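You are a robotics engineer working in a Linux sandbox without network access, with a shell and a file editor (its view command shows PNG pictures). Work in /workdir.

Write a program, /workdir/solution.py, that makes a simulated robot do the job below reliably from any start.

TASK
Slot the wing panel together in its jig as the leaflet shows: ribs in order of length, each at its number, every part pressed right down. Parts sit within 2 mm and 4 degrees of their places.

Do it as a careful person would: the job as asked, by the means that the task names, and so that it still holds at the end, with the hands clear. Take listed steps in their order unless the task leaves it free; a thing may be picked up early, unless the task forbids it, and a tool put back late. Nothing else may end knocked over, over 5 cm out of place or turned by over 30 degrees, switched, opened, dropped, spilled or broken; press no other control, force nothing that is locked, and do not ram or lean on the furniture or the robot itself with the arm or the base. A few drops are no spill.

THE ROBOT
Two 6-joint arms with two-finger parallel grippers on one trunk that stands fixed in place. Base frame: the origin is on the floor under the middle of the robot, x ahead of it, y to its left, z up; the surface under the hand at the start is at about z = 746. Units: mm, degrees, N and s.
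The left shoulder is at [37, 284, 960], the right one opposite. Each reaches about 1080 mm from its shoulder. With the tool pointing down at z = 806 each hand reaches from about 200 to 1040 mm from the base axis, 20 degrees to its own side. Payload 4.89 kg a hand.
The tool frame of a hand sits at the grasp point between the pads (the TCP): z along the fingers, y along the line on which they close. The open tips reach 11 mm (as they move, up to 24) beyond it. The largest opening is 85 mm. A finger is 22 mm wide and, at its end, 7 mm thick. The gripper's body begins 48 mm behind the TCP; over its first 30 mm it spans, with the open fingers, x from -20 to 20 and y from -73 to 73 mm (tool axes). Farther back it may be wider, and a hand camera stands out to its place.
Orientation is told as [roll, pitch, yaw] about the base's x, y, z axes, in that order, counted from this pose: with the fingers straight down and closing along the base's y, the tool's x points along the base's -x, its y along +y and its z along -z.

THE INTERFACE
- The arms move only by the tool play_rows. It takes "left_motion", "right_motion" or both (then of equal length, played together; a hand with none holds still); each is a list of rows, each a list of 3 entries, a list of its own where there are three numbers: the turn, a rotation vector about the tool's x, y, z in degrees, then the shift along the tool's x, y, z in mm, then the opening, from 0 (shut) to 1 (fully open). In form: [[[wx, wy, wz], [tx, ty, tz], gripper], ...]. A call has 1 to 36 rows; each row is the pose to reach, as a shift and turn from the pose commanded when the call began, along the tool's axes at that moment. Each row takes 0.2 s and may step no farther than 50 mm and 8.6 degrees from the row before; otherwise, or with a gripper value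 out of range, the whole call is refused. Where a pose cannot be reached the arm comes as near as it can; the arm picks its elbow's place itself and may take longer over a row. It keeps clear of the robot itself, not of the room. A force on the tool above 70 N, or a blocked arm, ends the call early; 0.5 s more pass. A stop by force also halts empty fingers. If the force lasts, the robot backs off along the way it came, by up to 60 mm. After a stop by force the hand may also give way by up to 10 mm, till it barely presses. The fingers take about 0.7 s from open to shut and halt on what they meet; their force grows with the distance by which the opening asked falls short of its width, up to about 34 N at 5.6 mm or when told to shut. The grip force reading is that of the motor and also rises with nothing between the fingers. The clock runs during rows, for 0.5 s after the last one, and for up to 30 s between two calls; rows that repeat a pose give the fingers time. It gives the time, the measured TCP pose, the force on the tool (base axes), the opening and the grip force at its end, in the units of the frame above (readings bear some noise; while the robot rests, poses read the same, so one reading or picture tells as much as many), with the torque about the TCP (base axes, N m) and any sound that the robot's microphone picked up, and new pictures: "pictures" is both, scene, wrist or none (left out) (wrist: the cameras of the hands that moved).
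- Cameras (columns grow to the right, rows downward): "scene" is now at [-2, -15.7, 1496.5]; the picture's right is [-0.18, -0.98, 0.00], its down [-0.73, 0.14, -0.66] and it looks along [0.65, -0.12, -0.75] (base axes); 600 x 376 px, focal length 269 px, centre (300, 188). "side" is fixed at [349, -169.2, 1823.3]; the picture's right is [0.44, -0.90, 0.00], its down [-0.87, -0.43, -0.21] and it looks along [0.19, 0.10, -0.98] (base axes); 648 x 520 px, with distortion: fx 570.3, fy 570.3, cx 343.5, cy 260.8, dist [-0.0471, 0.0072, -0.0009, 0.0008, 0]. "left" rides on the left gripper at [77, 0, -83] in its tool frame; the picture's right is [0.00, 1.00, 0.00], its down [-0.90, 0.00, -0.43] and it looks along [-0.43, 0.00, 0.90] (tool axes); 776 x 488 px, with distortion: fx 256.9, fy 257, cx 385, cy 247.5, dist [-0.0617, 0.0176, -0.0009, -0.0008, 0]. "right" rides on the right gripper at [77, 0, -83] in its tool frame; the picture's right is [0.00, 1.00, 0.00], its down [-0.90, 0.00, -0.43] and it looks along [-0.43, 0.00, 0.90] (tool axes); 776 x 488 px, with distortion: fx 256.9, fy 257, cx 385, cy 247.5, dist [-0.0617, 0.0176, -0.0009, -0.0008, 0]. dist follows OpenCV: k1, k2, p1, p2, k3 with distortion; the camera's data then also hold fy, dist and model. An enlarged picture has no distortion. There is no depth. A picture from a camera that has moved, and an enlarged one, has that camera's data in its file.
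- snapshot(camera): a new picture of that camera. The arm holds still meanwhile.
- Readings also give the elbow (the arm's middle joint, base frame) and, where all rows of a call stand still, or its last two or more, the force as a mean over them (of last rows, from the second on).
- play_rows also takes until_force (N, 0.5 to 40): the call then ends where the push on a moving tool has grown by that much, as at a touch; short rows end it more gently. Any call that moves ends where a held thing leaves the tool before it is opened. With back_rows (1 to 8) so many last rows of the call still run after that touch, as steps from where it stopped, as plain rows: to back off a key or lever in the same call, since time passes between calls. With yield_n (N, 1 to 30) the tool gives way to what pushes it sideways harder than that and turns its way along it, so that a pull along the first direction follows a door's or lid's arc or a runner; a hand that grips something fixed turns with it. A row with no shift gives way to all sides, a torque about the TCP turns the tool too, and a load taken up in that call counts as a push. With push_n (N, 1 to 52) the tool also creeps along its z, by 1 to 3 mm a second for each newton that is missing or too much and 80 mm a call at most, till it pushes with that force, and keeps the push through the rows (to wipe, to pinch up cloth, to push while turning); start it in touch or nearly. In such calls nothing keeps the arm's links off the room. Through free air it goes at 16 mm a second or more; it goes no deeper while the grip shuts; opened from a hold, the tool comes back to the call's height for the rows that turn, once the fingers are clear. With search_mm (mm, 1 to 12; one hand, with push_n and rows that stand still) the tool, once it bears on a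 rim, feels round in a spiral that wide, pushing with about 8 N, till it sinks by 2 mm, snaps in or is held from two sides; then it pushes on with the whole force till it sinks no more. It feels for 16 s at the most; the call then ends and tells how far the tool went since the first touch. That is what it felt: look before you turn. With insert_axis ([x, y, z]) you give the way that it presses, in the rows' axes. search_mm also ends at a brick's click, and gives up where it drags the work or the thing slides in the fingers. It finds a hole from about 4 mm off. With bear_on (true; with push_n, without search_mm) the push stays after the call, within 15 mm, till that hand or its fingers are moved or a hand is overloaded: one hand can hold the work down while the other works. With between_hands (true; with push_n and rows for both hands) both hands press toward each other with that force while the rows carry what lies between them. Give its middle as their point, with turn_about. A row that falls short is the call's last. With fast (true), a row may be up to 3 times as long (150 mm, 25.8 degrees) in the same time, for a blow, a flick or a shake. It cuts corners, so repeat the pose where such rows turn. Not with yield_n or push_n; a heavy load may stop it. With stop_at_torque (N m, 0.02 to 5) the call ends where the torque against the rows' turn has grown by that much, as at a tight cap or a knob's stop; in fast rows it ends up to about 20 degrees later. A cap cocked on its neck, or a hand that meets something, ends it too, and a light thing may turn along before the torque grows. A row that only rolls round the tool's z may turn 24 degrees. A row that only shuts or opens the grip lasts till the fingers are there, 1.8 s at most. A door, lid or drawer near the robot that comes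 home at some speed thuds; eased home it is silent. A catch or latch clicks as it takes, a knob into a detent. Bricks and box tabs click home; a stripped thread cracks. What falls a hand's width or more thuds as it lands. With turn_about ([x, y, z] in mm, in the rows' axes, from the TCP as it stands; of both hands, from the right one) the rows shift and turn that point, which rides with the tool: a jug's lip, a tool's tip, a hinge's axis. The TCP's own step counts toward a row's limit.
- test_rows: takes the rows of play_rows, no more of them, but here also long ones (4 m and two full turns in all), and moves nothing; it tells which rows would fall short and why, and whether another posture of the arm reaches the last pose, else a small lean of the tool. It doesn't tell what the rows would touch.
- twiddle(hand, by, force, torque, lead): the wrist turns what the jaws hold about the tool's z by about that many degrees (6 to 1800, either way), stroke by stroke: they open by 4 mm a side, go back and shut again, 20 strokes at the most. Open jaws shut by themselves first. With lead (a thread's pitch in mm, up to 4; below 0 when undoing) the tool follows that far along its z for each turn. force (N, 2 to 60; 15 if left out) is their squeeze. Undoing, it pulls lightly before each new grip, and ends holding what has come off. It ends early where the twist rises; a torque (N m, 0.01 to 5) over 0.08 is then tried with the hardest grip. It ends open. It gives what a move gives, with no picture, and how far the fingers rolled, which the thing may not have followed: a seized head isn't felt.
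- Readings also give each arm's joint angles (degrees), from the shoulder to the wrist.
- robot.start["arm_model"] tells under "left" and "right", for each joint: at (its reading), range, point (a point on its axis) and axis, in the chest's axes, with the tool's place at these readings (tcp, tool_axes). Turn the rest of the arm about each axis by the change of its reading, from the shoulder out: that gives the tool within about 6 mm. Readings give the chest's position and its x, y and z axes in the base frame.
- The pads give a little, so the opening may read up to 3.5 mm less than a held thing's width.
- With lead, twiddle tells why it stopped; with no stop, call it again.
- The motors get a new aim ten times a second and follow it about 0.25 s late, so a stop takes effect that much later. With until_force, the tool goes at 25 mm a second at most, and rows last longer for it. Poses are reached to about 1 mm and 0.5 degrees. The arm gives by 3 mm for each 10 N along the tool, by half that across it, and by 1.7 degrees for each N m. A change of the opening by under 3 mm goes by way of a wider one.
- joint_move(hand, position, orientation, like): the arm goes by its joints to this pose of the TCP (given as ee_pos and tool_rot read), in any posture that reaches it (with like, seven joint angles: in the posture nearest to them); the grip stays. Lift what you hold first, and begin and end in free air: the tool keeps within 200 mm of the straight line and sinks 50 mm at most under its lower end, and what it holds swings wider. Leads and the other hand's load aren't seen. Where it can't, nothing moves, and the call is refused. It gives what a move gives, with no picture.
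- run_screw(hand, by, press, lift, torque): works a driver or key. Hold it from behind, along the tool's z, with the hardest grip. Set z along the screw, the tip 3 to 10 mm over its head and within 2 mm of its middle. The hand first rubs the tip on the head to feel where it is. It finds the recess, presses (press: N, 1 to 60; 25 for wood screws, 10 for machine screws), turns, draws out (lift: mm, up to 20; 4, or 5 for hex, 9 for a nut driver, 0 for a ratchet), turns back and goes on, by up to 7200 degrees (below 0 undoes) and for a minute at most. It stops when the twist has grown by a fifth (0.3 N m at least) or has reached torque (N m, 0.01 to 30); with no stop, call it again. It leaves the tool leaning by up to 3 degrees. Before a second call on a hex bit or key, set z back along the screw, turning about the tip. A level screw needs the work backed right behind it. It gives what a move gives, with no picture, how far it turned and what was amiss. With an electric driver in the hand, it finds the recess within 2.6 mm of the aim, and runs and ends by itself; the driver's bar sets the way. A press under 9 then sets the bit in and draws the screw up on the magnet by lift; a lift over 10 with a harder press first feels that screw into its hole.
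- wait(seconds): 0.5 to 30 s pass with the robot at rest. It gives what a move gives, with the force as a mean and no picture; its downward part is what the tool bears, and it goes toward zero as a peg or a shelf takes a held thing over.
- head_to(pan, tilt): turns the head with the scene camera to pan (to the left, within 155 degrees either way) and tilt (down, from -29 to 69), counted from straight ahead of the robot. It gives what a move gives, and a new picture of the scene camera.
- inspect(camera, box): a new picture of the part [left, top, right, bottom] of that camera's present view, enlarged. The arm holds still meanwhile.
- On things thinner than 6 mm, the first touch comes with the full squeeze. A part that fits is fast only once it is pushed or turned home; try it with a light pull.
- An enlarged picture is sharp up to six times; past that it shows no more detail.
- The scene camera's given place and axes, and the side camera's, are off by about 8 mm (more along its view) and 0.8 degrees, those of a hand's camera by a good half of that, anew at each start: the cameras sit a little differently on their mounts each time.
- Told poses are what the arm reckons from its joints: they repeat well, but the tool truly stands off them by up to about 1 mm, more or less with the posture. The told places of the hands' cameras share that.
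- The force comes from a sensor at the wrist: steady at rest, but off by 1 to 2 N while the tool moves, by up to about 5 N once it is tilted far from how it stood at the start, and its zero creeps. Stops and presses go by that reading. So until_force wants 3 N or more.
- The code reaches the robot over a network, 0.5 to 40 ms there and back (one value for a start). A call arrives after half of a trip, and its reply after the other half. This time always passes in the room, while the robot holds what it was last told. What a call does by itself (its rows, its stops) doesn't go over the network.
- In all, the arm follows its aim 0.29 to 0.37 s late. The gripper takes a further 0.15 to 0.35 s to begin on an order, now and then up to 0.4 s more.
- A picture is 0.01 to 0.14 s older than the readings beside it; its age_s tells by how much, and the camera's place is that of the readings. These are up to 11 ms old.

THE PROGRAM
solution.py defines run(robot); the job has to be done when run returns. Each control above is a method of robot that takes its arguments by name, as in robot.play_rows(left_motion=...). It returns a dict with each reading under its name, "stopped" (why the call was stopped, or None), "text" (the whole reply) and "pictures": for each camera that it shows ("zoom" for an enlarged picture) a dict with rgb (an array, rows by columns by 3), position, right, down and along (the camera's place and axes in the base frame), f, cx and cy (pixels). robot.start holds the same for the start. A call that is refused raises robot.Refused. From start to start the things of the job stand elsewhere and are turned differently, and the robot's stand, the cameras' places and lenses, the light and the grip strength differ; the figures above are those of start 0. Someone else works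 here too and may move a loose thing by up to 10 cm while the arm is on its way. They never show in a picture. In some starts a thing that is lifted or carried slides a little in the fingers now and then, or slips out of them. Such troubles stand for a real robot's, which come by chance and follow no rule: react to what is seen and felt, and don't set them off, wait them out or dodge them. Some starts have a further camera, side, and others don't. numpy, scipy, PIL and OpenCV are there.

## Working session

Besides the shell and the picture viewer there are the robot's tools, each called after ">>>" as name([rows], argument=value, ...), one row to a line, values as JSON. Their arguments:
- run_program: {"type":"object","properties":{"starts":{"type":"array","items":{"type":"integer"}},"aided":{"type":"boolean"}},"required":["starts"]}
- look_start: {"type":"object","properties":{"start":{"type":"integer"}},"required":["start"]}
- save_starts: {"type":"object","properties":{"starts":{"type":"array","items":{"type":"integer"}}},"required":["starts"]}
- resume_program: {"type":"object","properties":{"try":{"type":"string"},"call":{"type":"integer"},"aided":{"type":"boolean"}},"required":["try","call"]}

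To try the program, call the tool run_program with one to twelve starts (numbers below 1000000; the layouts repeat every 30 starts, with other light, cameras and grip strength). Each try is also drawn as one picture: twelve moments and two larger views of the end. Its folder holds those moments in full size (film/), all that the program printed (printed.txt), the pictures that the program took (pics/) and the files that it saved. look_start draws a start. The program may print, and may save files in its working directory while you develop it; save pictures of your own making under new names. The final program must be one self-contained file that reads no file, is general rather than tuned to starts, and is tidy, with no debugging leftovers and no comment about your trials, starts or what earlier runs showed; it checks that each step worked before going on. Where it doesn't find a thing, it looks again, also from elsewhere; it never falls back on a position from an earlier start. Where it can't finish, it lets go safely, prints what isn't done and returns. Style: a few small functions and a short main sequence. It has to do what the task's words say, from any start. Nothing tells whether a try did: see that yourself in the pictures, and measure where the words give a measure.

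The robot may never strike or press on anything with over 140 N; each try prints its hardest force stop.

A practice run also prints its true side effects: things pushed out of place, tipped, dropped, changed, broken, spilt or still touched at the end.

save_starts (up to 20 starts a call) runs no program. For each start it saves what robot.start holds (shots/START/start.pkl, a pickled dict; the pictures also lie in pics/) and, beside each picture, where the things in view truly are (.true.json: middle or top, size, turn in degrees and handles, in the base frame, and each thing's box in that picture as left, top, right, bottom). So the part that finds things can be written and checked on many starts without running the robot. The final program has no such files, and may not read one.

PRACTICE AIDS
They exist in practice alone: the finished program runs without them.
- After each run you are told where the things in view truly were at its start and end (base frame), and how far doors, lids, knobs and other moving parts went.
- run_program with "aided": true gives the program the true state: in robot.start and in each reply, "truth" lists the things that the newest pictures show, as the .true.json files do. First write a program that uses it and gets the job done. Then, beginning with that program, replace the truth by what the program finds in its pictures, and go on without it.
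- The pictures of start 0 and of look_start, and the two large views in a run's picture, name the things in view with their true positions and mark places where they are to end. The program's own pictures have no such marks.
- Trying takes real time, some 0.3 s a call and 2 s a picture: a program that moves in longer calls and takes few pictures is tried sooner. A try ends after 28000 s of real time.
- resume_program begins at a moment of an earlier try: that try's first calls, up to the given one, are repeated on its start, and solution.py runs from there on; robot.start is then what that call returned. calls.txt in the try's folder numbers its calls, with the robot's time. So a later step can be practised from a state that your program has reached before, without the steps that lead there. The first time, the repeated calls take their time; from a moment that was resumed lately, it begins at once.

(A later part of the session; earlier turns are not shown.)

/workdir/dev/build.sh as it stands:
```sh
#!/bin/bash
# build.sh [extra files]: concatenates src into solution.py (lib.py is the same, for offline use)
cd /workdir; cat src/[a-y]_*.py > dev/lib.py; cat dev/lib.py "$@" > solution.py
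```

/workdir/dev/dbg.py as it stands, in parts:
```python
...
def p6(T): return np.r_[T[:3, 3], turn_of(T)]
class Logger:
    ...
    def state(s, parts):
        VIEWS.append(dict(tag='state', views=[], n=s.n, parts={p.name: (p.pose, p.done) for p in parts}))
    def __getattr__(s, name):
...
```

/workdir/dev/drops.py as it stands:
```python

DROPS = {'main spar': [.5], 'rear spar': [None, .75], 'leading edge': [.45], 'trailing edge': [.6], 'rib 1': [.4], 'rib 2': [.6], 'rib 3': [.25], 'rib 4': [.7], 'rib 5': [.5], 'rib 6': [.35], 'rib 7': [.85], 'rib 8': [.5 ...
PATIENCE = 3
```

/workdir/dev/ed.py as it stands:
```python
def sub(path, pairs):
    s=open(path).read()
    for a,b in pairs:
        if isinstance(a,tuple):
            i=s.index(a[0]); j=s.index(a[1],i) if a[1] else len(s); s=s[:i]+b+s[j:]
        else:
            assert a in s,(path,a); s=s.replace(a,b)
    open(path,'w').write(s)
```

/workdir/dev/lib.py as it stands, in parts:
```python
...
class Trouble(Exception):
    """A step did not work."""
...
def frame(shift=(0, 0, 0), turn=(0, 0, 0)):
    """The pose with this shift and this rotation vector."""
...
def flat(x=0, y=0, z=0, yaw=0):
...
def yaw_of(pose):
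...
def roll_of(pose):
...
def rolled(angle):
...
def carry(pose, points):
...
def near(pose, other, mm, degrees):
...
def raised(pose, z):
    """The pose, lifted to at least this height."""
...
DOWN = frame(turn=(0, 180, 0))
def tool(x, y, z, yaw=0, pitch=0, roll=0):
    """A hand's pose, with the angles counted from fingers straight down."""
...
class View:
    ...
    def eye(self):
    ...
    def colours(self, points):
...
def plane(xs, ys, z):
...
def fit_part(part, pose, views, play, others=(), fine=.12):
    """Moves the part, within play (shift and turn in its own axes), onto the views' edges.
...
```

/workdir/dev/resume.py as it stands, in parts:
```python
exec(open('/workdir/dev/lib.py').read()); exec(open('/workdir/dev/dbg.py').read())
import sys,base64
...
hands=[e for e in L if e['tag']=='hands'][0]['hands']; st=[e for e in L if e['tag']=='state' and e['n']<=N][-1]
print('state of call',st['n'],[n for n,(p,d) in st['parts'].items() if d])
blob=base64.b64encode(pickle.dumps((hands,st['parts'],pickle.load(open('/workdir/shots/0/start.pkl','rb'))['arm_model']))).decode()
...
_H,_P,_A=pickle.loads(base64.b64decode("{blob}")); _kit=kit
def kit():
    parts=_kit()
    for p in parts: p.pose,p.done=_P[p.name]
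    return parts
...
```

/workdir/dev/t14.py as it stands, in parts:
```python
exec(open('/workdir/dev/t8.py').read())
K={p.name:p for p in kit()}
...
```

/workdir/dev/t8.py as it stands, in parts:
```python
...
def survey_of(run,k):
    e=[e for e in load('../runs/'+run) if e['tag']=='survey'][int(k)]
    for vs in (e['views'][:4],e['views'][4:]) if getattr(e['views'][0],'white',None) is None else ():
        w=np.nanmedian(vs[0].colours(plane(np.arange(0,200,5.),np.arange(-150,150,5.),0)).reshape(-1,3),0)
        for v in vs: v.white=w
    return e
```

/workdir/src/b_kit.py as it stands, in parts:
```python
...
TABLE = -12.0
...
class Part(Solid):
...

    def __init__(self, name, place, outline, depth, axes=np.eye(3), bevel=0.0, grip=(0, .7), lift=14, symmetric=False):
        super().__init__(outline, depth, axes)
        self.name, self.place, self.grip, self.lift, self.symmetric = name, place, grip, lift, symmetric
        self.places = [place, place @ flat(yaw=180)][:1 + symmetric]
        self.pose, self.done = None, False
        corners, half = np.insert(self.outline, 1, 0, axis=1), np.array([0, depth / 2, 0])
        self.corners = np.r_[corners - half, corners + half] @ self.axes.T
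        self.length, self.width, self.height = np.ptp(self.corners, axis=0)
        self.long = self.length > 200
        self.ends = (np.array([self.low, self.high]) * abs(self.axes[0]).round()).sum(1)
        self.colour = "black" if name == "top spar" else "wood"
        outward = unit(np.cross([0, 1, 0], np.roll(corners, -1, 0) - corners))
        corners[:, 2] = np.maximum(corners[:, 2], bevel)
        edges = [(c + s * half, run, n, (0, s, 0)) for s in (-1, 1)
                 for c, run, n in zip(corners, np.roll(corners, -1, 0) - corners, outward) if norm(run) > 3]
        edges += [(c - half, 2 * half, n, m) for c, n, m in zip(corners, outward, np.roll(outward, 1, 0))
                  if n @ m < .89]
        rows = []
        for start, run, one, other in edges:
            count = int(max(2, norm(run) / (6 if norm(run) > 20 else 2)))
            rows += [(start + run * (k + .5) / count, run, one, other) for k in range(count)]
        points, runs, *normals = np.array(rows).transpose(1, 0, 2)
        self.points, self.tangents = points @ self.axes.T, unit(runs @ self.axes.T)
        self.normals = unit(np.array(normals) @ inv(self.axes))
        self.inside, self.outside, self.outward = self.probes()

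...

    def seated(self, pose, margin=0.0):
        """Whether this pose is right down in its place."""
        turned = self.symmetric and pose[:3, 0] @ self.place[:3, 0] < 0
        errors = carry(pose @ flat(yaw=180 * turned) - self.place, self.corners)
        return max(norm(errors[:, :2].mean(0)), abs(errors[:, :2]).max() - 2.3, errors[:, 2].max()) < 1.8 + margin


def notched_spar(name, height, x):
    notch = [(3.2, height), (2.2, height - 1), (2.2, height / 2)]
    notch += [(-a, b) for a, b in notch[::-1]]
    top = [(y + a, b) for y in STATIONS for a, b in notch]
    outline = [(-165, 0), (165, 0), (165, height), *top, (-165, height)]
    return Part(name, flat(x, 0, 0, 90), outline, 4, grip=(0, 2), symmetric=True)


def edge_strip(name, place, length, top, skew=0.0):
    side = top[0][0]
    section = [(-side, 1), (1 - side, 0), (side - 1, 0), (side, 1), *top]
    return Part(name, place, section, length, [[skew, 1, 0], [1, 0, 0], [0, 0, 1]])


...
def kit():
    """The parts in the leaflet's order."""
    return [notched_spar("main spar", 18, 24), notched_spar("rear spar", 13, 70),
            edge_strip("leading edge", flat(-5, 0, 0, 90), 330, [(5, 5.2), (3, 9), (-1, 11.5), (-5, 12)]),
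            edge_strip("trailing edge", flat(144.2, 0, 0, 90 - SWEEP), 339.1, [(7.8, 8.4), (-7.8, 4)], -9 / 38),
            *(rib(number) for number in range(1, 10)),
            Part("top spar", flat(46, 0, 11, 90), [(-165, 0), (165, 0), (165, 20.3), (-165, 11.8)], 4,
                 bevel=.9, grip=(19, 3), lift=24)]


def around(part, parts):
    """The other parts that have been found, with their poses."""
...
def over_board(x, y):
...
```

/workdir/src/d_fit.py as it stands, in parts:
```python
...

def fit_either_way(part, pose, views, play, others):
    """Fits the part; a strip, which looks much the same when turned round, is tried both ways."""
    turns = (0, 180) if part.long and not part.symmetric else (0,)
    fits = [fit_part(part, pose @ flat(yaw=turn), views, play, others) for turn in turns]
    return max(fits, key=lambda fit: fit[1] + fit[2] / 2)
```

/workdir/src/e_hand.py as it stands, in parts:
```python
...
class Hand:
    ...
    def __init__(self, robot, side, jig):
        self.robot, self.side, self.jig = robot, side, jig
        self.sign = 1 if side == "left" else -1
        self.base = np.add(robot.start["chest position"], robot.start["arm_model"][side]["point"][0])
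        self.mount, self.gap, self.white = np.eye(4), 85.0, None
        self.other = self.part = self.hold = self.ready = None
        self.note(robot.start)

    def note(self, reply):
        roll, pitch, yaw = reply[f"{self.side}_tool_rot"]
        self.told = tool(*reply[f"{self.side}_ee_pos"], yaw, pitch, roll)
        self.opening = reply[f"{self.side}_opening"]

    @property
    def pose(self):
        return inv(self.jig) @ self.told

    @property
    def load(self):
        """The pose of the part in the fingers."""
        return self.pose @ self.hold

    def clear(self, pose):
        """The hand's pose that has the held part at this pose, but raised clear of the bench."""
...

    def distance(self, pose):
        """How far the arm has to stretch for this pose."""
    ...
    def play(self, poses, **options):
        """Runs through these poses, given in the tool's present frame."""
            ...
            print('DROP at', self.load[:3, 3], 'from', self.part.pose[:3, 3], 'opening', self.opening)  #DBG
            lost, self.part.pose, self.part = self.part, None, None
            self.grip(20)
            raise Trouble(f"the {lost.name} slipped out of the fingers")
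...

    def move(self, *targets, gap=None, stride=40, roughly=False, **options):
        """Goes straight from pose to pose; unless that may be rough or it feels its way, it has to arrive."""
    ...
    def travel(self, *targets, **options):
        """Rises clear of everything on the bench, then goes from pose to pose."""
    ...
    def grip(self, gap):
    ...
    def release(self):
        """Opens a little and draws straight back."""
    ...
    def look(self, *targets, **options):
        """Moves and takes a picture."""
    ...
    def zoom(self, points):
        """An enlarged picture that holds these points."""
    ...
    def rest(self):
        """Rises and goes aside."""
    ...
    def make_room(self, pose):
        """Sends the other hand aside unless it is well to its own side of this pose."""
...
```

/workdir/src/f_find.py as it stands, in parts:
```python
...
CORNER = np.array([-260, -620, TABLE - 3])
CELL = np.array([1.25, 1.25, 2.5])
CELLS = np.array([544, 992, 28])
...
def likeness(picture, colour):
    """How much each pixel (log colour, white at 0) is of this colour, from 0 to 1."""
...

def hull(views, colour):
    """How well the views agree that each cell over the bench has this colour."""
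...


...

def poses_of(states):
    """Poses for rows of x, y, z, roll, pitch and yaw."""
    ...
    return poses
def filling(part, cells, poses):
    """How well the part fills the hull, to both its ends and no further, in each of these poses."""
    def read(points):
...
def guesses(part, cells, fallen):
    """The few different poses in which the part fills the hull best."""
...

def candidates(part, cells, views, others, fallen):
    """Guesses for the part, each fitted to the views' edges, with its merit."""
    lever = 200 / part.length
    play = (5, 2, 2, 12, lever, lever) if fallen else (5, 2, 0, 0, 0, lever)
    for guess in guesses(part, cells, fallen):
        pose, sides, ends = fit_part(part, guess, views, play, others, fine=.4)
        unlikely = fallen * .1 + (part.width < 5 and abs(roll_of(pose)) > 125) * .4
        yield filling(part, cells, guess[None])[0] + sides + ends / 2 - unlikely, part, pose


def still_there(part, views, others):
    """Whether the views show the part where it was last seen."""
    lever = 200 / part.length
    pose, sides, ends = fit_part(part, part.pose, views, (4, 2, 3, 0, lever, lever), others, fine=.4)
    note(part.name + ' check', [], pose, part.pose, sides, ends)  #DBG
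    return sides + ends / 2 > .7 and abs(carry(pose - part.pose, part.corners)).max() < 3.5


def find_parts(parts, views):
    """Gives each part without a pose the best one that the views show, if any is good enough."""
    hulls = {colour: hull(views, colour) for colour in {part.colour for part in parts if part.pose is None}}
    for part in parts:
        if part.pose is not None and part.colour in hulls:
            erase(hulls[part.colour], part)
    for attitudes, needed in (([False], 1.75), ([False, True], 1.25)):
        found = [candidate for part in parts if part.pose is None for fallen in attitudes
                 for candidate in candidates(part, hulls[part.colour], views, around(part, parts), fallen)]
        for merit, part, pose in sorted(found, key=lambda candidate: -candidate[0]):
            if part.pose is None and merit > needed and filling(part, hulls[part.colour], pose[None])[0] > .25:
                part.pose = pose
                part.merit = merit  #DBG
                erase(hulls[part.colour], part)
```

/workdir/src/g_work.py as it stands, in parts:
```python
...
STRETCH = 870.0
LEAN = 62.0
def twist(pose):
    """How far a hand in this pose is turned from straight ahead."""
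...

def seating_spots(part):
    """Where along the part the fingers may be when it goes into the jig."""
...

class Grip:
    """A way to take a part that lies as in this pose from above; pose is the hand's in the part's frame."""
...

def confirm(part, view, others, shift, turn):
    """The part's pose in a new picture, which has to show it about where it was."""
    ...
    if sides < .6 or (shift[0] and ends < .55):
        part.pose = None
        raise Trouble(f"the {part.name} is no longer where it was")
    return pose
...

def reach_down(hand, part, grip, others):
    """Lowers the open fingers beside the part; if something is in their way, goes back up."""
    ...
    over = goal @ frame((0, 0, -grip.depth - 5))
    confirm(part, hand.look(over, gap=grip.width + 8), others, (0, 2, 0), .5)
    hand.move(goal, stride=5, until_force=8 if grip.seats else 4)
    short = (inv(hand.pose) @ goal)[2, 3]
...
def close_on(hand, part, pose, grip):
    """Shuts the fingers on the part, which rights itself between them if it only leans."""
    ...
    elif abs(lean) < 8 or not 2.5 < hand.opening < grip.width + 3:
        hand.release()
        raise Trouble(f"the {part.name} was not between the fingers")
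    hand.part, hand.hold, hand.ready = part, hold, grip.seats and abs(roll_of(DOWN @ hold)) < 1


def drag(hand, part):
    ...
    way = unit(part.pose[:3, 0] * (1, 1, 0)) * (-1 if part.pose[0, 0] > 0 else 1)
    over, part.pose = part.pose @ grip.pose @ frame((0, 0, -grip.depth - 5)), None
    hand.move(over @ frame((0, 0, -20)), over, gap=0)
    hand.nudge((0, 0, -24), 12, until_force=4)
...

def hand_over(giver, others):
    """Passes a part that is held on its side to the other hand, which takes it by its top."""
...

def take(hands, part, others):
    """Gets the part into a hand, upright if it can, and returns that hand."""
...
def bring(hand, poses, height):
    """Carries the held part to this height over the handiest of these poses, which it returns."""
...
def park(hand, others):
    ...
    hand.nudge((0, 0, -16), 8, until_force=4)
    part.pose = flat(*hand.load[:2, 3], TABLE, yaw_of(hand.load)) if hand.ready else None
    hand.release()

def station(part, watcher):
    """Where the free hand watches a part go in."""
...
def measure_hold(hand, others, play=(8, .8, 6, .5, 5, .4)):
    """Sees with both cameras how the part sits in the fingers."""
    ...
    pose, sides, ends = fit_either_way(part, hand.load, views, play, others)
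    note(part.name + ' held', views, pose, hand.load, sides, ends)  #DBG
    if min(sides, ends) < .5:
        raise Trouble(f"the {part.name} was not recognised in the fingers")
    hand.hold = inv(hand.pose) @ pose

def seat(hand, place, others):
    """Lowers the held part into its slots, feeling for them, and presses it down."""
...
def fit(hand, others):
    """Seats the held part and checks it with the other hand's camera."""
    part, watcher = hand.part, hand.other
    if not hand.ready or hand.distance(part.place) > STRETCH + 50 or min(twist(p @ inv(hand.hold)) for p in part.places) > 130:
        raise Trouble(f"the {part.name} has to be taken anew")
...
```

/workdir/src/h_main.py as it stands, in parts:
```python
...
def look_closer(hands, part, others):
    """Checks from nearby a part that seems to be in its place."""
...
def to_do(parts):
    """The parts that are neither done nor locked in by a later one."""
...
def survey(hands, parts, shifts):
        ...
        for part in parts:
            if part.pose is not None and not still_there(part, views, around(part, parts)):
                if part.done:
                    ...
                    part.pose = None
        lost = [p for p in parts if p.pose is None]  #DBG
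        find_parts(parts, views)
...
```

View /workdir/pics/s2.png

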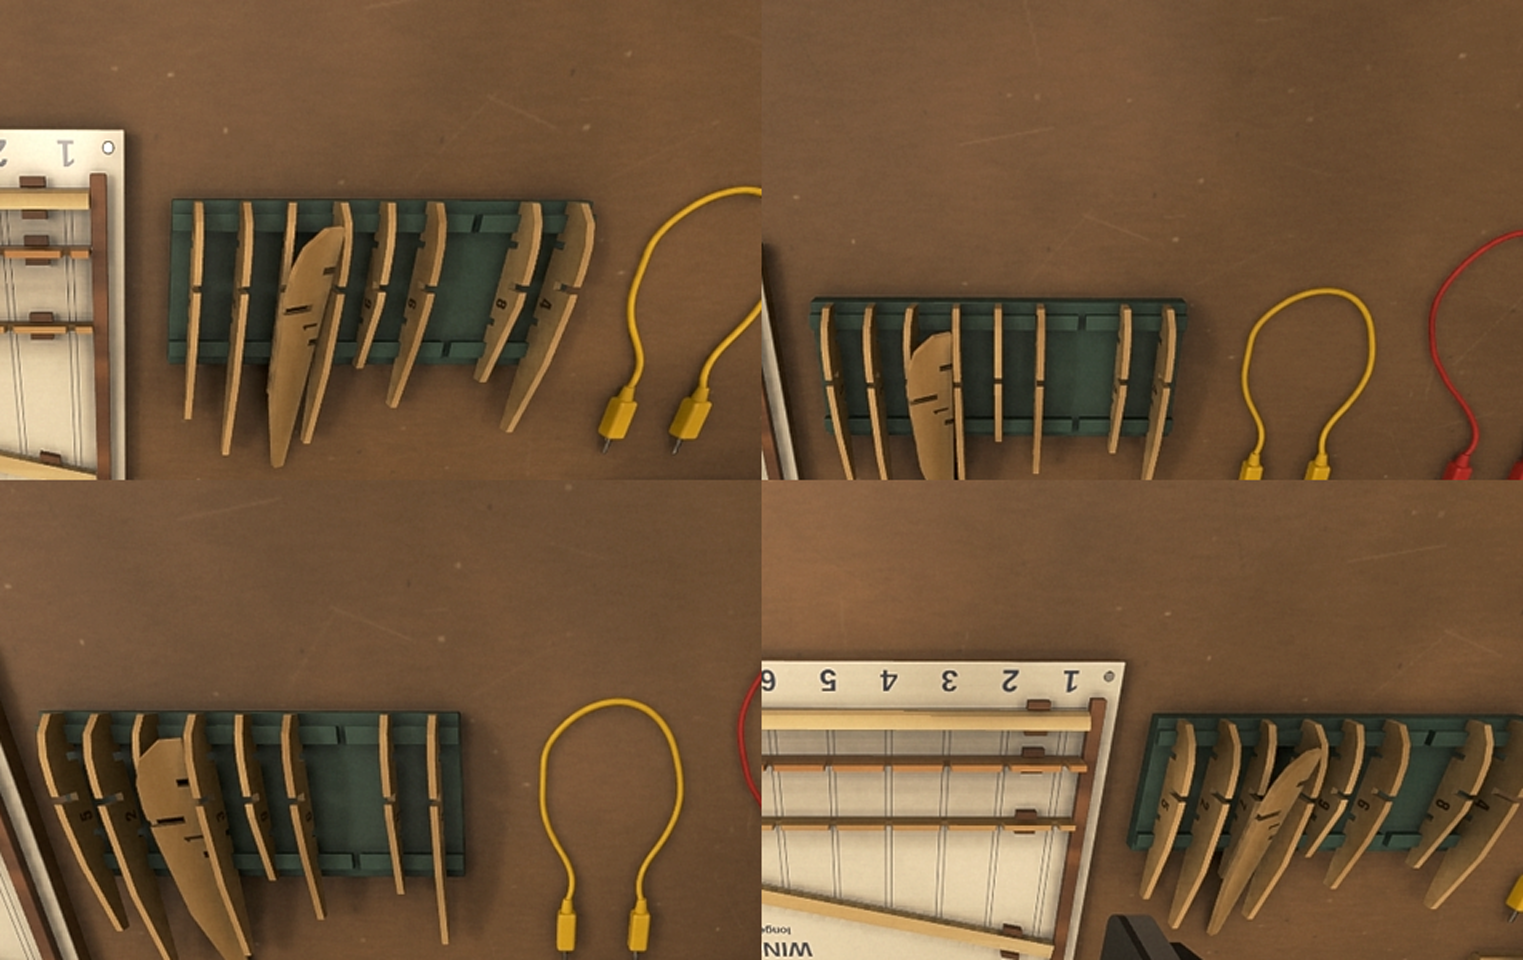

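```bash
cd /workdir; python - <<'E'
exec(open('dev/ed.py').read())
sub('src/b_kit.py',[("        self.pose, self.done = None, False\n","        self.pose, self.last, self.done = None, None, False\n"),
("    def seated(self, pose, margin=0.0):",'''    def lose(self, last):
        """Notes that it has to be looked for anew, and where it last was."""
        self.pose, self.last = None, last

    def seated(self, pose, margin=0.0):''')])
sub('src/e_hand.py',[("            lost, self.part.pose, self.part = self.part, None, None\n","            lost, self.part = self.part, None\n            lost.lose(self.load)\n")])
sub('src/g_work.py',[("        part.pose = None\n        raise","        part.lose(part.pose)\n        raise"),
("    over, part.pose = part.pose @ grip.pose @ frame((0, 0, -grip.depth - 5)), None\n","    over = part.pose @ grip.pose @ frame((0, 0, -grip.depth - 5))\n    part.lose(part.pose)\n"),
("    part.pose = flat(*hand.load[:2, 3], TABLE, yaw_of(hand.load)) if hand.ready else None\n","    part.lose(hand.load)\n    if hand.ready:\n        part.pose = flat(*hand.load[:2, 3], TABLE, yaw_of(hand.load))\n")])
sub('src/f_find.py',[(("def hull(views, colour):","def poses_of"),'''def footprint(points, margin):
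    """A mask, over the bench's cells, of the outline of these points."""
    mask = np.zeros(CELLS[:2], np.uint8)
    cv2.fillConvexPoly(mask, cv2.convexHull(((points - CORNER) / CELL)[:, 1::-1].round().astype(np.int32)), 1)
    return cv2.dilate(mask, np.ones((2 * margin + 1,) * 2)) > 0


def hull(views, colour, known):
    """How well the views agree that each cell over the bench has this colour, beyond what known parts explain."""
    xs, ys, zs = (start + step * np.arange(count) for start, step, count in zip(CORNER, CELL, CELLS))
    total, count = np.zeros((2, len(zs), len(xs), len(ys)), np.float32)
    for view in views:
        like = likeness(cv2.GaussianBlur(view.colours(plane(xs, ys, 0)), (3, 3), .6) - view.white, colour)
        for part, pose in known:
            rays = carry(pose, part.corners) - view.eye
            explained = footprint(view.eye - rays * view.eye[2] / rays[:, 2:], 1)
            like[explained] = np.minimum(like[explained], .55) if part.colour == colour else like[explained] * 0 + .55
        beside = np.where(over_board(xs[:, None], ys), np.nan, like)
        row, col, _ = (view.eye - CORNER) / CELL
        for k, scale in list(enumerate(1 - zs / view.eye[2]))[1:]:
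            shrink = np.array([[scale, 0, col * (1 - scale)], [0, scale, row * (1 - scale)]])
            layer = cv2.warpAffine(beside if scale > 1 else like, shrink, like.shape[::-1], borderValue=np.nan)
            total[k] += np.nan_to_num(layer)
            count[k] += np.isfinite(layer)
    cells = np.moveaxis(total / (count + .3), 0, 2) ** 2
    for part, pose in known:
        erase(cells, part, pose)
    return cells


def erase(cells, part, pose):
    """Takes the cells of a found part, and those under it, out of the hull."""
    corners = carry(pose, part.corners)
    cells[footprint(corners, 2), :int((corners[:, 2].max() - CORNER[2]) / CELL[2]) + 2] = 0


'''),
("np.minimum(like[explained], .55) if part.colour == colour else like[explained] * 0 + .55","np.minimum(like[explained], .55)"),
(("def candidates(part, cells",None),'''def candidates(part, cells, views, others, fallen):
    """Guesses for the part, each fitted to the views' edges, with its merit."""
    lever = 200 / part.length
    play = (5, 2, 2, 12, lever, lever) if fallen else (5, 2, 0, 0, 0, lever)
    for guess in guesses(part, cells, fallen):
        pose, sides, ends = fit_part(part, guess, views, play, others, fine=.4)
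        upside_down = part.width < 5 and abs(roll_of(pose)) > 125
        far = part.last is not None and norm((pose - part.last)[:2, 3]) > 220
        yield filling(part, cells, guess[None])[0] + sides + ends / 2 - .1 * fallen - .4 * upside_down - .3 * far, part, pose


def find_parts(parts, views):
    """Gives each part without a pose the best one that the views show, if any is good enough."""
    for attitudes, needed in (([False], 1.75), ([False, True], 1.25)):
        lost = [part for part in parts if part.pose is None]
        hulls = {colour: hull(views, colour, around(None, parts)) for colour in {part.colour for part in lost}}
        found = [candidate for part in lost for fallen in attitudes
                 for candidate in candidates(part, hulls[part.colour], views, around(part, parts), fallen)]
        for merit, part, pose in sorted(found, key=lambda candidate: -candidate[0]):
            if part.pose is None and merit > needed and filling(part, hulls[part.colour], pose[None])[0] > .15:
                part.pose = pose
                part.merit = merit  #DBG
                erase(hulls[part.colour], part, pose)


def follow(part, views, others):
    """Checks a known part against new views: it may be where it was, a little off, or gone."""
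    lever = 200 / part.length
    pose, sides, ends = fit_part(part, part.pose, views, (4, 2, 2, 8, lever, lever), others, fine=.4)
    note(part.name + ' check', [], pose, part.pose, sides, ends)  #DBG
    shown, moved = sides + ends / 2 > .6, abs(carry(pose - part.pose, part.corners)).max() > 4
    return None if not shown else pose if moved else part.pose


''')])
sub('src/h_main.py',[(("            if part.pose is not None and not still_there","        lost = [p"),'''            pose = None if part.pose is None else follow(part, views, around(part, parts))
            if part.done and pose is not part.pose:
                look_closer(hands, part, around(part, parts))
            if part in to_do(parts) and pose is not part.pose:
                part.pose, part.last = pose, part.pose
''')])
sub('dev/dbg.py',[("p.name: (p.pose, p.done)","p.name: (p.pose, p.done, p.last)")])
sub('dev/resume.py',[("for n,(p,d) in st['parts'].items() if d]","for n,v in st['parts'].items() if v[1]]"),("p.pose,p.done=_P[p.name]","p.pose,p.done,p.last=(*_P[p.name],None)[:3]")])
E
dev/build.sh dev/dbg.py; cd dev; cat > t15.py <<'E'
exec(open('/workdir/dev/t8.py').read())
def note(*a): pass
for spec in sys.argv[1:]:
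    run,k,*names=spec.split(':'); L=load('../runs/'+run); e=survey_of(run,k); parts=kit(); K={p.name:p for p in parts}
    st=[s for s in L if s['tag']=='state' and s['n']<=e['n']]
    for p in parts: p.pose=st[-1]['parts'][p.name][0] if st else e['truth'][p.name][0]
    for n in names: K[n.replace('_',' ')].pose=None
    for p in parts:
        if p.pose is not None:
            q=follow(p,e['views'],around(p,parts))
            if q is not p.pose: print(' follow',p.name,None if q is None else p6(inv(p.pose)@q)); p.pose=q
    for p in parts:
        if p.pose is None:
            t=time.time(); H=hull(e['views'],p.colour,around(None,parts)); print(spec,p.name,'true',e['truth'][p.name][0][:3,3],round(yaw_of(e['truth'][p.name][0])),e['truth'][p.name][1:])
            C=sorted([c for f in (False,True) for c in candidates(p,H,e['views'],around(p,parts),f)],key=lambda c:-c[0])
            for m,_,T in C[:4]: print('   %.2f'%m,T[:3,3],Rotation.from_matrix(T[:3,:3]).as_euler('xyz',degrees=True),filling(p,H,T[None]))
E
python t15.py 025_start5:1 025_start5:2 025_start5:3 019_start25:3:rib_3 > /tmp/a.txt & python t15.py 025_start5:4 025_start5:4:rib_7 019_start25:4:rib_3; wait; cat /tmp/a.txt
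```

```text
 follow rib 7 [-0.22 -0.    1.22 10.04 -0.59 -0.66]
025_start5:4 rib 1 true [ 58.15 307.25 -12.36] -26 (66, [740.0, 790.0])
   1.35 [ 54.87 303.82  10.17] [66.73  8.97 -1.79] [0.59]
   1.17 [131.69 306.06  -5.72] [ -67.9   -10.87 -179.4 ] [0.48]
   1.12 [ 55.66 303.13   1.76] [50.48  6.42 -2.38] [0.5]
   1.11 [131.75 302.64   3.38] [-121.23   -9.89  177.61] [0.36]
025_start5:4:rib_7 rib 1 true [ 58.15 307.25 -12.36] -26 (66, [740.0, 790.0])
   1.62 [ 54.14 303.15  12.58] [66.37 10.01 -1.31] [0.7]
   1.27 [ 56.63 303.92   6.76] [75.69  6.4  -1.16] [0.51]
   1.26 [ 54.01 304.85  17.47] [79.3   9.23 -1.32] [0.5]
   1.22 [ 59.   275.43   9.49] [-94.73   8.06   5.73] [0.46]
025_start5:4:rib_7 rib 7 true [ 42.93 279.76  -0.36] 0 (10, [752.0, 776.0])
   1.47 [109.27 300.7    6.01] [78.87 14.43  0.38] [0.61]
   1.36 [103.77 278.42   9.13] [-95.28  12.79   7.6 ] [0.43]
   1.25 [105.03 303.06  -0.05] [90.25  6.74 -2.  ] [0.43]
   1.24 [ 41.53 277.32   0.  ] [ 0.    0.   -2.08] [0.35]
019_start25:4:rib_3 rib 3 true [ 42.76 199.37 -11.35] 1 (72, [740.0, 752.0])
   1.53 [ 42.52 187.77 -12.73] [-62.28  -0.86  -0.15] [0.61]
   1.50 [ 42.58 186.54  -6.6 ] [-82.67   0.22  -0.  ] [0.46]
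   1.29 [ 42.78 185.11   1.4 ] [-103.27    1.09   -0.03] [0.52]
   1.18 [ 42.52 194.93 -12.  ] [ 0.    0.   -1.19] [0.41]
025_start5:1 main spar true [ 47.72 -98.27  -1.36] 137 (92, [751.0, 767.0])
   2.09 [  41.92 -104.88    6.5 ] [ 90.53   1.88 136.52] [1.04]
   2.05 [  41.92 -104.89    6.54] [-90.73  -1.88 -43.48] [1.]
   1.68 [ 53.48 -92.61   6.75] [ 86.37  -2.27 -44.19] [0.78]
   1.66 [ 54.16 -92.53   6.24] [-87.6    1.45 137.23] [0.68]
025_start5:2 leading edge true [  22.22 -181.12   -0.36] 141 (3, [752.0, 777.0])
   2.13 [  23.25 -182.11    5.46] [ -1.27  -2.32 140.66] [0.84]
   1.91 [  24.32 -181.87   15.46] [176.27   2.17 -39.31] [0.85]
   1.88 [  24.08 -182.12   16.05] [170.66  -2.04 140.71] [0.88]
   1.85 [  20.92 -186.28   10.67] [-101.38    2.3   -39.38] [0.77]
025_start5:3 trailing edge true [ 60.76 -92.35   8.64] 102 (6, [761.0, 779.0])
   1.86 [ 61.21 -92.51  14.42] [  5.14  -0.76 101.57] [0.87]
   1.76 [ 62.16 -92.04  11.07] [  0.08  -0.62 101.57] [0.68]
   1.70 [ 62.09 -91.85  11.84] [  4.9    1.25 -78.29] [0.68]
   1.69 [ 58.43 -92.44  15.56] [-34.33   0.31 -78.38] [0.61]
019_start25:3:rib_3 rib 3 true [ 41.75 207.92 -11.35] 0 (29, [740.0, 766.0])
   2.21 [ 42.23 200.29 -10.97] [-29.51  -0.49   0.77] [0.89]
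   1.81 [ 42.08 200.57  -8.79] [-30.68   0.7    0.38] [0.85]
   1.74 [ 42.24 199.05 -10.61] [-66.68   0.41   0.19] [0.81]
   1.53 [104.02 201.05 -12.01] [  28.26   -0.71 -179.5 ] [0.76]
```

```bash
cd /workdir; python - <<'E'
exec(open('dev/ed.py').read())
sub('src/f_find.py',[(("    play = (5, 2, 2, 12, lever, lever) if fallen","        upside_down"),'''    plays = [(5, 6, 6, 15, 1.5 * lever, 1.5 * lever), (2, 2, 2, 8, lever, lever)] if fallen else [(5, 2, 0, 0, 0, lever)]
    for guess in guesses(part, cells, fallen):
        pose = guess
        for play in plays:
            pose, sides, ends = fit_part(part, pose, views, play, others, fine=.4)
''')])
E
dev/build.sh dev/dbg.py; cd dev; sed -i 's/C\[:4\]/C[:3]/' t15.py; time (python t15.py 025_start5:1 025_start5:2 025_start5:3 019_start25:3:rib_3 > /tmp/a.txt & python t15.py 025_start5:4 025_start5:5:rib_1 019_start25:4:rib_3; wait; cat /tmp/a.txt)
```

```text
 follow rib 7 [-0.22 -0.    1.22 10.04 -0.59 -0.66]
025_start5:4 rib 1 true [ 58.15 307.25 -12.36] -26 (66, [740.0, 790.0])
   1.65 [ 53.64 304.4   15.47] [73.25 11.76 -2.23] [0.5]
   1.39 [ 54.1  301.88  10.26] [61.47  9.52 -0.71] [0.61]
   1.28 [132.95 309.4  -12.74] [ -61.15  -10.72 -178.81] [0.33]
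025_start5:5:rib_1 rib 1 true [ 58.15 307.25 -12.36] -26 (66, [740.0, 790.0])
   1.80 [ 53.25 304.62  15.15] [72.88 11.15 -2.2 ] [0.66]
   1.69 [ 53.25 304.84  15.93] [74.17 11.85 -2.37] [0.58]
   1.31 [204.53 553.4   -9.45] [-29.09  -0.19  88.05] [0.27]
025_start5:5:rib_1 rib 7 true [ 42.93 279.76  -0.36] 0 (10, [752.0, 776.0])
   1.49 [109.31 301.41   6.17] [80.75 14.36 -0.61] [0.63]
   1.41 [238.2  542.61  -8.25] [110.65   7.2   15.77] [0.31]
   1.34 [259.92 541.47  -0.17] [-112.82   -3.12 -161.98] [0.38]
019_start25:4:rib_3 rib 3 true [ 42.76 199.37 -11.35] 1 (72, [740.0, 752.0])
   1.71 [ 42.67 185.35  -9.21] [-73.53   0.25   0.75] [0.44]
   1.70 [ 42.7  185.28  -9.01] [-74.03   0.35   0.76] [0.44]
   1.63 [ 42.94 183.81  -2.46] [-89.51   0.57   0.51] [0.54]
025_start5:1 main spar true [ 47.72 -98.27  -1.36] 137 (92, [751.0, 767.0])
   2.10 [  41.95 -104.9     6.48] [ 90.41   1.87 136.53] [1.04]
   2.05 [  41.92 -104.9     6.51] [-90.67  -1.89 -43.47] [1.]
   1.80 [ 54.49 -92.05   5.96] [-88.61   1.88 136.54] [0.74]
025_start5:2 leading edge true [  22.22 -181.12   -0.36] 141 (3, [752.0, 777.0])
   2.14 [  23.26 -182.1     5.44] [ -1.38  -2.31 140.66] [0.84]
   1.94 [  26.7  -177.7    13.44] [ 97.88   2.3  -39.34] [0.86]
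   1.91 [  24.29 -181.85   15.4 ] [177.33   2.16 -39.33] [0.86]
025_start5:3 trailing edge true [ 60.76 -92.35   8.64] 102 (6, [761.0, 779.0])
   1.77 [ 62.66 -91.93   8.76] [  6.62   1.17 -78.28] [0.64]
   1.75 [ 62.17 -92.04  11.12] [ -0.17  -0.59 101.55] [0.68]
   1.72 [ 59.1  -92.26  10.85] [-32.12   0.9  -78.37] [0.59]
019_start25:3:rib_3 rib 3 true [ 41.75 207.92 -11.35] 0 (29, [740.0, 766.0])
   2.21 [ 42.26 200.28 -11.02] [-29.57  -0.45   0.8 ] [0.89]
   1.97 [ 42.21 200.25 -10.58] [-30.    -0.19   0.73] [0.89]
   1.78 [ 42.1  198.96 -11.46] [-63.24  -0.18   0.39] [0.82]
real	2m1.438s
user	3m56.009s
sys	0m2.396s
```

```bash
cd /workdir; python - <<'E'
exec(open('dev/ed.py').read())
sub('src/d_fit.py',[(("def fit_either_way",None),'''def fit_any_way(part, pose, views, play, others):
    """Fits the part; a strip, which looks much the same when turned round or over, is tried all ways."""
    middle = flat(z=part.height / 2)
    rolls = (0, 180, 90, -90)[:4 if abs(part.width - part.height) < 3 else 2]
    turns = [middle @ flat(yaw=yaw) @ rolled(roll) @ inv(middle) for yaw in (0, 180)[:2 - part.symmetric] for roll in rolls]
    fits = [fit_part(part, pose @ turn, views, play, others) for turn in turns[:None if part.long else 1]]
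    fit_any_way.all = [round(f[1] + f[2] / 2, 2) for f in fits]  #DBG
    return max(fits, key=lambda fit: fit[1] + fit[2] / 2 + .04 * (fit is fits[0]))
''')])
sub('src/e_hand.py',[("self.other = self.part = self.hold = self.ready = None","self.other = self.part = self.hold = None"),
('''    def clear(self, pose):''','''    @property
    def ready(self):
        """Whether the part is held upright and at a spot that lets it go into the jig."""
        return abs(roll_of(DOWN @ self.hold)) < 12 and abs(self.part.spots - inv(self.hold)[0, 3]).min() < 7

    def clear(self, pose):''')])
sub('src/b_kit.py',[("        self.long = self.length > 200\n","        self.long = self.length > 200\n        self.spots = grip[0] + np.array([0, -38, 38, -76, 76] if self.long else [0])\n")])
sub('src/g_work.py',[(("def seating_spots","class Grip"),""),("seating_spots(part)","part.spots"),("fit_either_way","fit_any_way"),
(("def confirm(","def reach_down"),'''def confirm(part, pose, sides, ends):
    """The fitted pose of a part, provided that the pictures bore it out."""
    if sides < .6 or ends < .55:
        part.lose(part.pose)
        raise Trouble(f"the {part.name} is no longer where it was")
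    return pose


def approach(hand, part, others):
    """Goes over the part for a closer look; one that has moved before may lie any way and is seen from both sides."""
    hand.make_room(part.pose)
    above = part.pose @ Grip(part, part.pose, part.grip[0]).pose @ frame((10, 0, -160) if part.long else (-30, 0, -75))
    views, lever = [], 300 / part.length
    for side in [0] if part.last is None else [-55, 55]:
        hand.travel(*[above @ frame((0, side, 0))] * 2, gap=85, roughly=True)
        views.append(hand.zoom(carry(part.pose, part.points)))
    if part.last is None:
        found = fit_part(part, part.pose, views, (6, 6, 0, 0, 0, 2), others)
    else:
        found = fit_any_way(part, part.pose, views, (6, 6, 6, 15, lever, lever), others)
        found = fit_part(part, found[0], views, (2, 2, 2, 10, lever, lever), others)
        print('   ways', fit_any_way.all)  #DBG
    note(part.name + ' look', views, found[0], part.pose, *found[1:])  #DBG
    part.pose = confirm(part, *found)


'''),
("    confirm(part, hand.look(over, gap=grip.width + 8), others, (0, 2, 0), .5)\n",
'''    view, across = hand.look(over, gap=grip.width + 8), abs(part.pose[:3, :3].T @ over[:3, 1])
    pose, sides, _ = fit_part(part, part.pose, [view], np.r_[2 * across, 0, 0, 0], others)
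    note(part.name + ' look', [view], pose, part.pose, sides, 1)  #DBG
    confirm(part, pose, sides, 1)
'''),
("        hand.release()\n        raise Trouble(f\"the {part.name} was not between","        hand.release()\n        part.lose(pose)\n        raise Trouble(f\"the {part.name} was not between"),
("    hand.part, hand.hold, hand.ready = part, hold, grip.seats and abs(roll_of(DOWN @ hold)) < 1\n","    hand.part, hand.hold = part, hold\n"),
(("def hand_over(","def take("),'''def check_passable(giver):
    """Makes sure that the part lies in the fingers with its top to the other hand and room to take it."""
    roll, spot = abs(roll_of(DOWN @ giver.hold)), inv(giver.hold)[0, 3]
    if roll < LEAN or abs(spot - giver.part.grip[0]) < 32 or (roll < 135 and giver.hold[1, 2] * giver.sign > 0):
        raise Trouble(f"the {giver.part.name} has to be taken anew")


def hand_over(giver, others):
    """Passes a part that is held on its side to the other hand, which takes it by its top."""
    part, taker = giver.part, giver.other
    check_passable(giver)
    taker.rest()
    giver.move(raised(giver.pose, 150), tool(-70, 0, 150), tool(-70, 15 * giver.sign, 150, roll=-45 * giver.sign))
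    along = giver.load @ flat(part.grip[0], 0, part.height / 2)
    taker.travel(tool(*along[:3, 3], roll=45 * giver.sign) @ frame((-15, 0, -90)), gap=part.width + 20)
    measure_hold(giver, others, (6, 3, 3, 20, 8, 8))
    check_passable(giver)
    lying = rolled(-45 * giver.sign) @ giver.load
    grip = Grip(part, lying @ rolled(np.round(roll_of(lying) / 90) * 90 - roll_of(lying)), part.grip[0])
    goal = giver.load @ grip.pose
    taker.move(goal @ frame((0, 0, -grip.depth - 8)), gap=grip.width + 16)
    taker.move(goal, stride=5, until_force=4)
    note(part.name + ' handover', [], taker.pose, goal)  #DBG
    close_on(taker, part, giver.load, grip)
    giver.release()
    giver.rest()
    taker.move(tool(*taker.pose[:3, 3]))
    return taker


'''),
("    part.lose(hand.load)\n    if hand.ready:\n        part.pose = flat(*hand.load[:2, 3], TABLE, yaw_of(hand.load))\n","    part.pose = part.last = flat(*hand.load[:2, 3], z, yaw_of(hand.load)) @ lying\n"),
("    note(part.name + ' held', views, pose, hand.load, sides, ends)  #DBG\n","    note(part.name + ' held', views, pose, hand.load, sides, ends)  #DBG\n    if part.long: print('   ways', fit_any_way.all)  #DBG\n"),
(("    if not hand.ready or hand.distance(part.place)","    seat(hand, place, others)"),'''    place = None
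    for _ in range(3):
        if not hand.ready or hand.distance(part.place) > STRETCH + 50 or min(twist(p @ inv(hand.hold)) for p in part.places) > 130:
            raise Trouble(f"the {part.name} has to be taken anew")
        if place is not None and near(hand.load, place, 99, 90):
            break
        place = bring(hand, part.places, part.lift)
        watcher.travel(station(part, watcher), gap=85, roughly=True)
        measure_hold(hand, others)
''')])
E
dev/build.sh dev/dbg.py; cd dev; cat > t14.py <<'E'
exec(open('/workdir/dev/t8.py').read())
K={p.name:p for p in kit()}
for run in sys.argv[1:]:
  seen=set(); out={}
  for e in load('../runs/'+run):
    n,kind=e['tag'].rsplit(' ',1) if ' ' in e['tag'] else ('','')
    if n in K and K[n].long and kind in('held','after') and e['tag'] not in seen:
        seen.add(e['tag']); part=K[n]; t=time.time()
        others=[(p,p.place) for p in list(K.values())[:list(K).index(n)]]
        fit_any_way(part,e['pose'],e['views'],(8,.8,6,.5,5,.4) if kind=='held' else (3,.5,6,.5,2,.4),others)
        out.setdefault(n,[]).append('%s %.2f/%.2f %.0fs'%(kind[0],fit_any_way.all[0],max(fit_any_way.all[1:]),time.time()-t))
  print(run[4:],' | '.join(n[:4]+' '+' '.join(o) for n,o in out.items()))
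E
python t14.py 023_start1 020_start22 020_start8 024_start14 > /tmp/a.txt & python t14.py 020_start19 020_start27 020_start10 020_start23; wait; cat /tmp/a.txt
```

```text
start19 main h 1.41/1.25 1s a 1.35/1.14 1s | rear h 1.43/1.25 0s a 1.40/1.21 0s | lead h 1.46/1.11 1s a 1.38/1.35 1s | trai h 1.42/0.96 1s a 1.48/1.02 0s | top  h 1.49/1.50 0s a 1.47/1.37 0s
start27 main h 1.40/1.19 1s a 1.31/1.18 0s | rear h 1.39/1.20 0s a 1.37/1.18 0s | lead h 1.38/1.27 1s a 1.45/1.36 1s | trai h 1.43/0.97 1s a 1.43/1.02 0s | top  h 1.45/1.50 0s a 1.48/1.38 0s
start10 main h 1.42/1.23 0s a 1.42/1.24 0s | rear h 1.44/1.28 0s a 1.35/1.18 0s | lead h 1.50/1.27 1s a 1.49/1.36 1s | trai h 1.42/0.80 0s a 1.43/0.87 0s | top  h 1.48/1.50 0s a 1.49/1.49 0s
start23 main h 1.45/1.26 1s a 1.42/1.23 0s | rear h 1.41/1.22 0s a 1.39/1.19 0s | lead h 1.48/1.30 1s a 1.42/1.41 1s | trai h 1.46/0.83 0s a 1.47/0.99 0s | top  h 1.50/1.48 0s a 1.49/1.48 0s
start1 main h 1.40/1.24 1s a 1.34/1.13 0s | rear h 1.37/1.12 0s a 1.38/1.16 0s | lead h 1.48/1.24 1s a 1.41/1.41 1s | trai h 1.48/0.90 0s a 1.45/0.95 0s | top  h 1.45/1.45 0s a 1.45/1.44 0s
start22 main h 1.42/1.25 1s a 1.43/1.22 0s | rear h 1.45/1.23 0s a 1.36/1.17 0s | lead h 1.49/1.19 1s a 1.48/1.33 1s | trai h 1.37/1.00 1s a 1.49/1.02 0s | top  h 1.48/1.50 0s a 1.47/1.46 0s
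start8 main h 1.45/1.24 0s a 1.38/1.20 0s | rear h 1.31/1.13 0s a 1.40/1.19 0s | lead h 1.50/1.27 1s a 1.43/1.42 1s | trai h 1.49/0.87 0s a 1.47/1.01 0s | top  h 1.45/1.42 0s a 1.50/1.50 0s
start14 main h 1.42/1.24 1s a 1.39/1.20 0s | rear h 1.46/1.24 0s a 1.37/1.16 0s | lead h 1.49/1.30 1s a 1.43/1.41 1s | trai h 1.45/0.83 0s a 1.44/0.99 0s | top  h 1.49/1.47 0s a 1.50/1.43 0s
```

```bash
cd /workdir; python - <<'E'
exec(open('dev/ed.py').read())
sub('src/d_fit.py',[(("def fit_any_way",None),'''def fit_any_way(part, pose, views, play, others):
    """Fits the part in each of the attitudes in which it looks much the same, and returns the best fit."""
    fits = [fit_part(part, pose @ turn, views, play, others) for turn in part.likenesses]
    fit_any_way.all = [round(float(f[1] + f[2] / 2), 2) for f in fits]  #DBG
    return max(fits, key=lambda fit: fit[1] + fit[2] / 2 + .06 * (fit is fits[0]))
''')])
sub('src/b_kit.py',[("grip=(0, .7), lift=14, symmetric=False):","grip=(0, .7), lift=14, yaws=(0,), rolls=(0,), symmetric=False):"),
("        self.spots =","        middle = flat(z=self.height / 2)\n        self.likenesses = [middle @ flat(yaw=yaw) @ rolled(roll) @ inv(middle) for yaw in yaws for roll in rolls]\n        self.spots ="),
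("grip=(0, 2), symmetric=True)","grip=(0, 2), rolls=(0, 180), symmetric=True)"),
("def edge_strip(name, place, length, top, skew=0.0):","def edge_strip(name, place, length, top, rolls, skew=0.0):"),
("[[skew, 1, 0], [1, 0, 0], [0, 0, 1]])","[[skew, 1, 0], [1, 0, 0], [0, 0, 1]], yaws=(0, 180), rolls=rolls)"),
("(-1, 11.5), (-5, 12)]),","(-1, 11.5), (-5, 12)], (0, 90, 180, -90)),"),
("[(7.8, 8.4), (-7.8, 4)], -9 / 38)","[(7.8, 8.4), (-7.8, 4)], (0, 180), -9 / 38)"),
("bevel=.9, grip=(19, 3), lift=24)","bevel=.9, grip=(19, 3), lift=24, yaws=(0, 180))")])
sub('src/g_work.py',[("fit_any_way(part, part.place, [view]","fit_part(part, part.place, [view]")])
E
dev/build.sh dev/dbg.py; python dev/resume.py 025_start5 195; sed -i "s/^DROPS = .*/DROPS = {'rib 2': [.6], 'rib 3': [.25], 'rib 4': [.7], 'rib 5': [.5], 'rib 6': [.35], 'rib 7': [.85], 'rib 8': [.55], 'rib 9': [.65], 'top spar': [.6]}/" dev/drops.py; dev/build.sh dev/dbg.py dev/drops.py dev/res.py; sed -n 193,197p runs/025_start5/calls.txt
```

```text
state of call 195 ['main spar', 'rear spar', 'leading edge', 'trailing edge']
193 447.4 s play_rows
194 449.6 s play_rows
195 451.1 s play_rows
196 453.6 s play_rows
197 453.6 s inspect
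```

>>> resume_program(try="025_start5", call=195, aided=true)

```text
start 5: the program ran to its end; ended at 1016 s after 266 calls; force stops 0; side effects: none; picture: runs/026_start5/film.png
truly, at the start (base frame, mm): wing rib middle [659.0, 463.0, 766.0], turned -90.0 degrees; wing rib middle [641.0, 436.0, 764.0], turned -90.0 degrees; wing rib middle [672.0, 409.0, 767.0], turned -90.0 degrees; wing rib middle [650.0, 382.0, 765.0], turned -90.0 degrees; wing rib middle [636.0, 355.0, 763.0], turned -90.0 degrees; wing rib middle [663.0, 328.0, 766.0], turned -90.0 degrees; wing rib middle [645.0, 301.0, 764.0], turned -90.0 degrees; wing rib middle [668.0, 274.0, 767.0], turned -90.0 degrees; wing rib middle [654.0, 247.0, 765.0], turned -90.0 degrees; main spar middle [710.0, -212.0, 761.0], turned 0.0 degrees; rear spar middle [710.0, -243.0, 758.0], turned 0.0 degrees; top spar middle [710.0, -274.0, 762.0], turned 0.0 degrees; leading edge strip middle [710.0, -307.0, 758.0], turned 0.0 degrees; trailing edge strip middle [710.0, -346.0, 756.0], turned 0.0 degrees; yellow video lead middle [636.0, 569.0, 743.0]; yellow video plug middle [729.0, 545.0, 746.0], turned -90.0 degrees
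truly, at the end (base frame, mm): wing rib middle [661.0, 155.0, 766.0], turned -145.0 degrees; wing rib middle [641.0, 436.0, 764.0], turned -90.0 degrees; wing rib middle [676.0, 171.0, 771.0], turned -91.0 degrees; wing rib middle [650.0, 382.0, 765.0], turned -90.0 degrees; wing rib middle [636.0, 355.0, 763.0], turned -90.0 degrees; wing rib middle [667.0, 95.0, 769.0], turned -91.0 degrees; wing rib middle [645.0, 299.0, 764.0], turned -90.0 degrees; wing rib middle [671.0, 133.0, 770.0], turned -91.0 degrees; wing rib middle [654.0, 246.0, 767.0], turned -91.0 degrees; main spar middle [613.0, 20.0, 762.0], turned -90.0 degrees; rear spar middle [660.0, 19.0, 761.0], turned 90.0 degrees; top spar middle [710.0, -274.0, 762.0], turned 0.0 degrees; leading edge strip middle [585.0, 20.0, 758.0], turned -90.0 degrees; trailing edge strip middle [734.0, 19.0, 756.0], turned -103.0 degrees; yellow video lead middle [636.0, 569.0, 743.0]; red power lead middle [608.0, 725.0, 742.0]
```

```bash
cd /workdir; python dev/sum.py runs/026* | cut -c1-150
```

```text
== runs/026_start5
  FOUND rib 1 1.48 [ 53.42 303.92  13.1 ] [68.23  9.76 -1.79] [ 58.15 307.25 -12.36] (66, [740.0, 790.0])
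 212   493 rib 1 look             [-0.66  3.02 -0.   -0.   -0.   -1.95] 0.84 0.86
 214   497 rib 1 reach            [-0.49 -0.42 -0.74 -0.26  0.23 -0.17] 3.50 13.02 116.60
the rib 1 has to be taken anew
TROUBLE 216 real 566
   ways [1.45]
   [262 t=590.1] INDUCED: the held thing left the tool []
DROP at [ 45.6  114.14  22.6 ] from [ 42.4  253.96   0.  ] opening 30.1
the rib 2 slipped out of the fingers
TROUBLE 263 real 711
  FOUND rib 2 1.95 [ 56.26 128.94  17.79] [89.71  3.84 -7.93] [ 89.21 145.08   7.64] (89, [760.0, 775.0])
   ways [1.43]
 284   643 rib 2 reach            [-0.67  0.23 -0.13  0.19 -0.01  0.11] 3.50 23.97 64.60
 293   661 rib 2 handover         [-0.08 -0.42  0.15 -0.11  0.1  -0.11]
 310   691 rib 2 after            [ 0.03  0.4  -0.03 -0.3   0.15  0.01] 0.96 0.55
   [318 t=709.2] INDUCED: the held thing left the tool []
DROP at [ 46.24 114.7   45.4 ] from [ 42.56 307.79   0.  ] opening 30.1
the rib 3 slipped out of the fingers
TROUBLE 319 real 905
  FOUND rib 3 1.96 [ 34.85 248.33   6.86] [44.17  0.05 -5.9 ] [ 34.85 239.06   4.64] (44, [757.0, 780.0])
   ways [1.44]
the rib 3 has to be taken anew
TROUBLE 342 real 984
 361   795 rib 5 check            [-3.05  1.14  3.18  8.16  1.83 -1.15] 0.77 0.54
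   ways [1.38]
 376   831 rib 3 search           [-1.22 -0.26  2.86  0.05 -0.6  -0.56]
   [389 t=856.4] INDUCED: the held thing left the tool []
DROP at [44.05 37.38 45.6 ] from [ 42.61 442.9    0.  ] opening 30.1
the rib 4 slipped out of the fingers
TROUBLE 390 real 1139
 405   882 rib 5 check            [2.55 0.14 1.3  0.6  1.66 0.  ] 0.90 0.82
  FOUND rib 4 1.41 [ 47.79 143.84  12.67] [75.87  3.72  0.13] [ 74.75 158.16   4.64] (90, [757.0, 776.0])
   ways [1.36]
 409   902 rib 4 look             [-0.07  4.68  0.4  14.19 -0.2  -2.17] 0.99 0.74
 411   905 rib 4 drag             [-0.71 -0.24  5.38 -0.1  -0.15  0.01]
 412   907 rib 4 drag             [15.17 -0.12  5.4  -0.11  0.05  0.11]
there was no room to take the rib 4
TROUBLE 413 real 1215
 428   931 rib 5 check            [ 2.52  0.05  0.68  0.62  1.66 -0.03] 0.92 0.82
  FOUND rib 4 1.76 [ 45.88 143.68  17.25] [88.49  5.81  0.08] [ 72.28 157.18   4.64] (90, [757.0, 777.0])
   ways [1.46]
 434   958 rib 4 drag             [-2.06  0.08  6.9  -0.11  0.25  0.13]
 435   959 rib 4 drag             [11.1   0.21  8.85  0.29 -0.25  0.13]
there was no room to take the rib 4
TROUBLE 436 real 1297
 451   983 rib 1 check            [ 0.64  0.7   2.39 -0.67  0.67 -1.35] 0.86 0.64
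 451   983 rib 3 check            [ 0.34  0.66  2.2  -0.    0.52 -0.57] 0.86 0.64
 451   983 rib 5 check            [ 2.46  0.16  0.96  0.53  1.71 -0.01] 0.92 0.78
  FOUND rib 4 1.65 [ 44.8  148.97  13.51] [84.05  3.64 -3.81] [ 48.92 148.21   4.64] (84, [757.0, 773.0])
   ways [1.4]
 457  1008 rib 4 drag             [-0.72  0.96  4.4  -0.19 -0.01 -0.18]
 458  1009 rib 4 drag             [ 5.64  0.55  3.39 -0.18 -0.21 -0.28]
there was no room to take the rib 4
TROUBLE 459 real 1379
Not in place: rib 4, rib 5, rib 6, rib 7, rib 8, rib 9, top spar
real 1385 in calls with/without pictures [(93, 169), (173, 610)]
{'check': 106, 'look': 19, 'reach': 8, 'held': 4, 'down': 4, 'search': 2, 'press': 3, 'after': 3, 'handover': 1, 'drag': 6}
```

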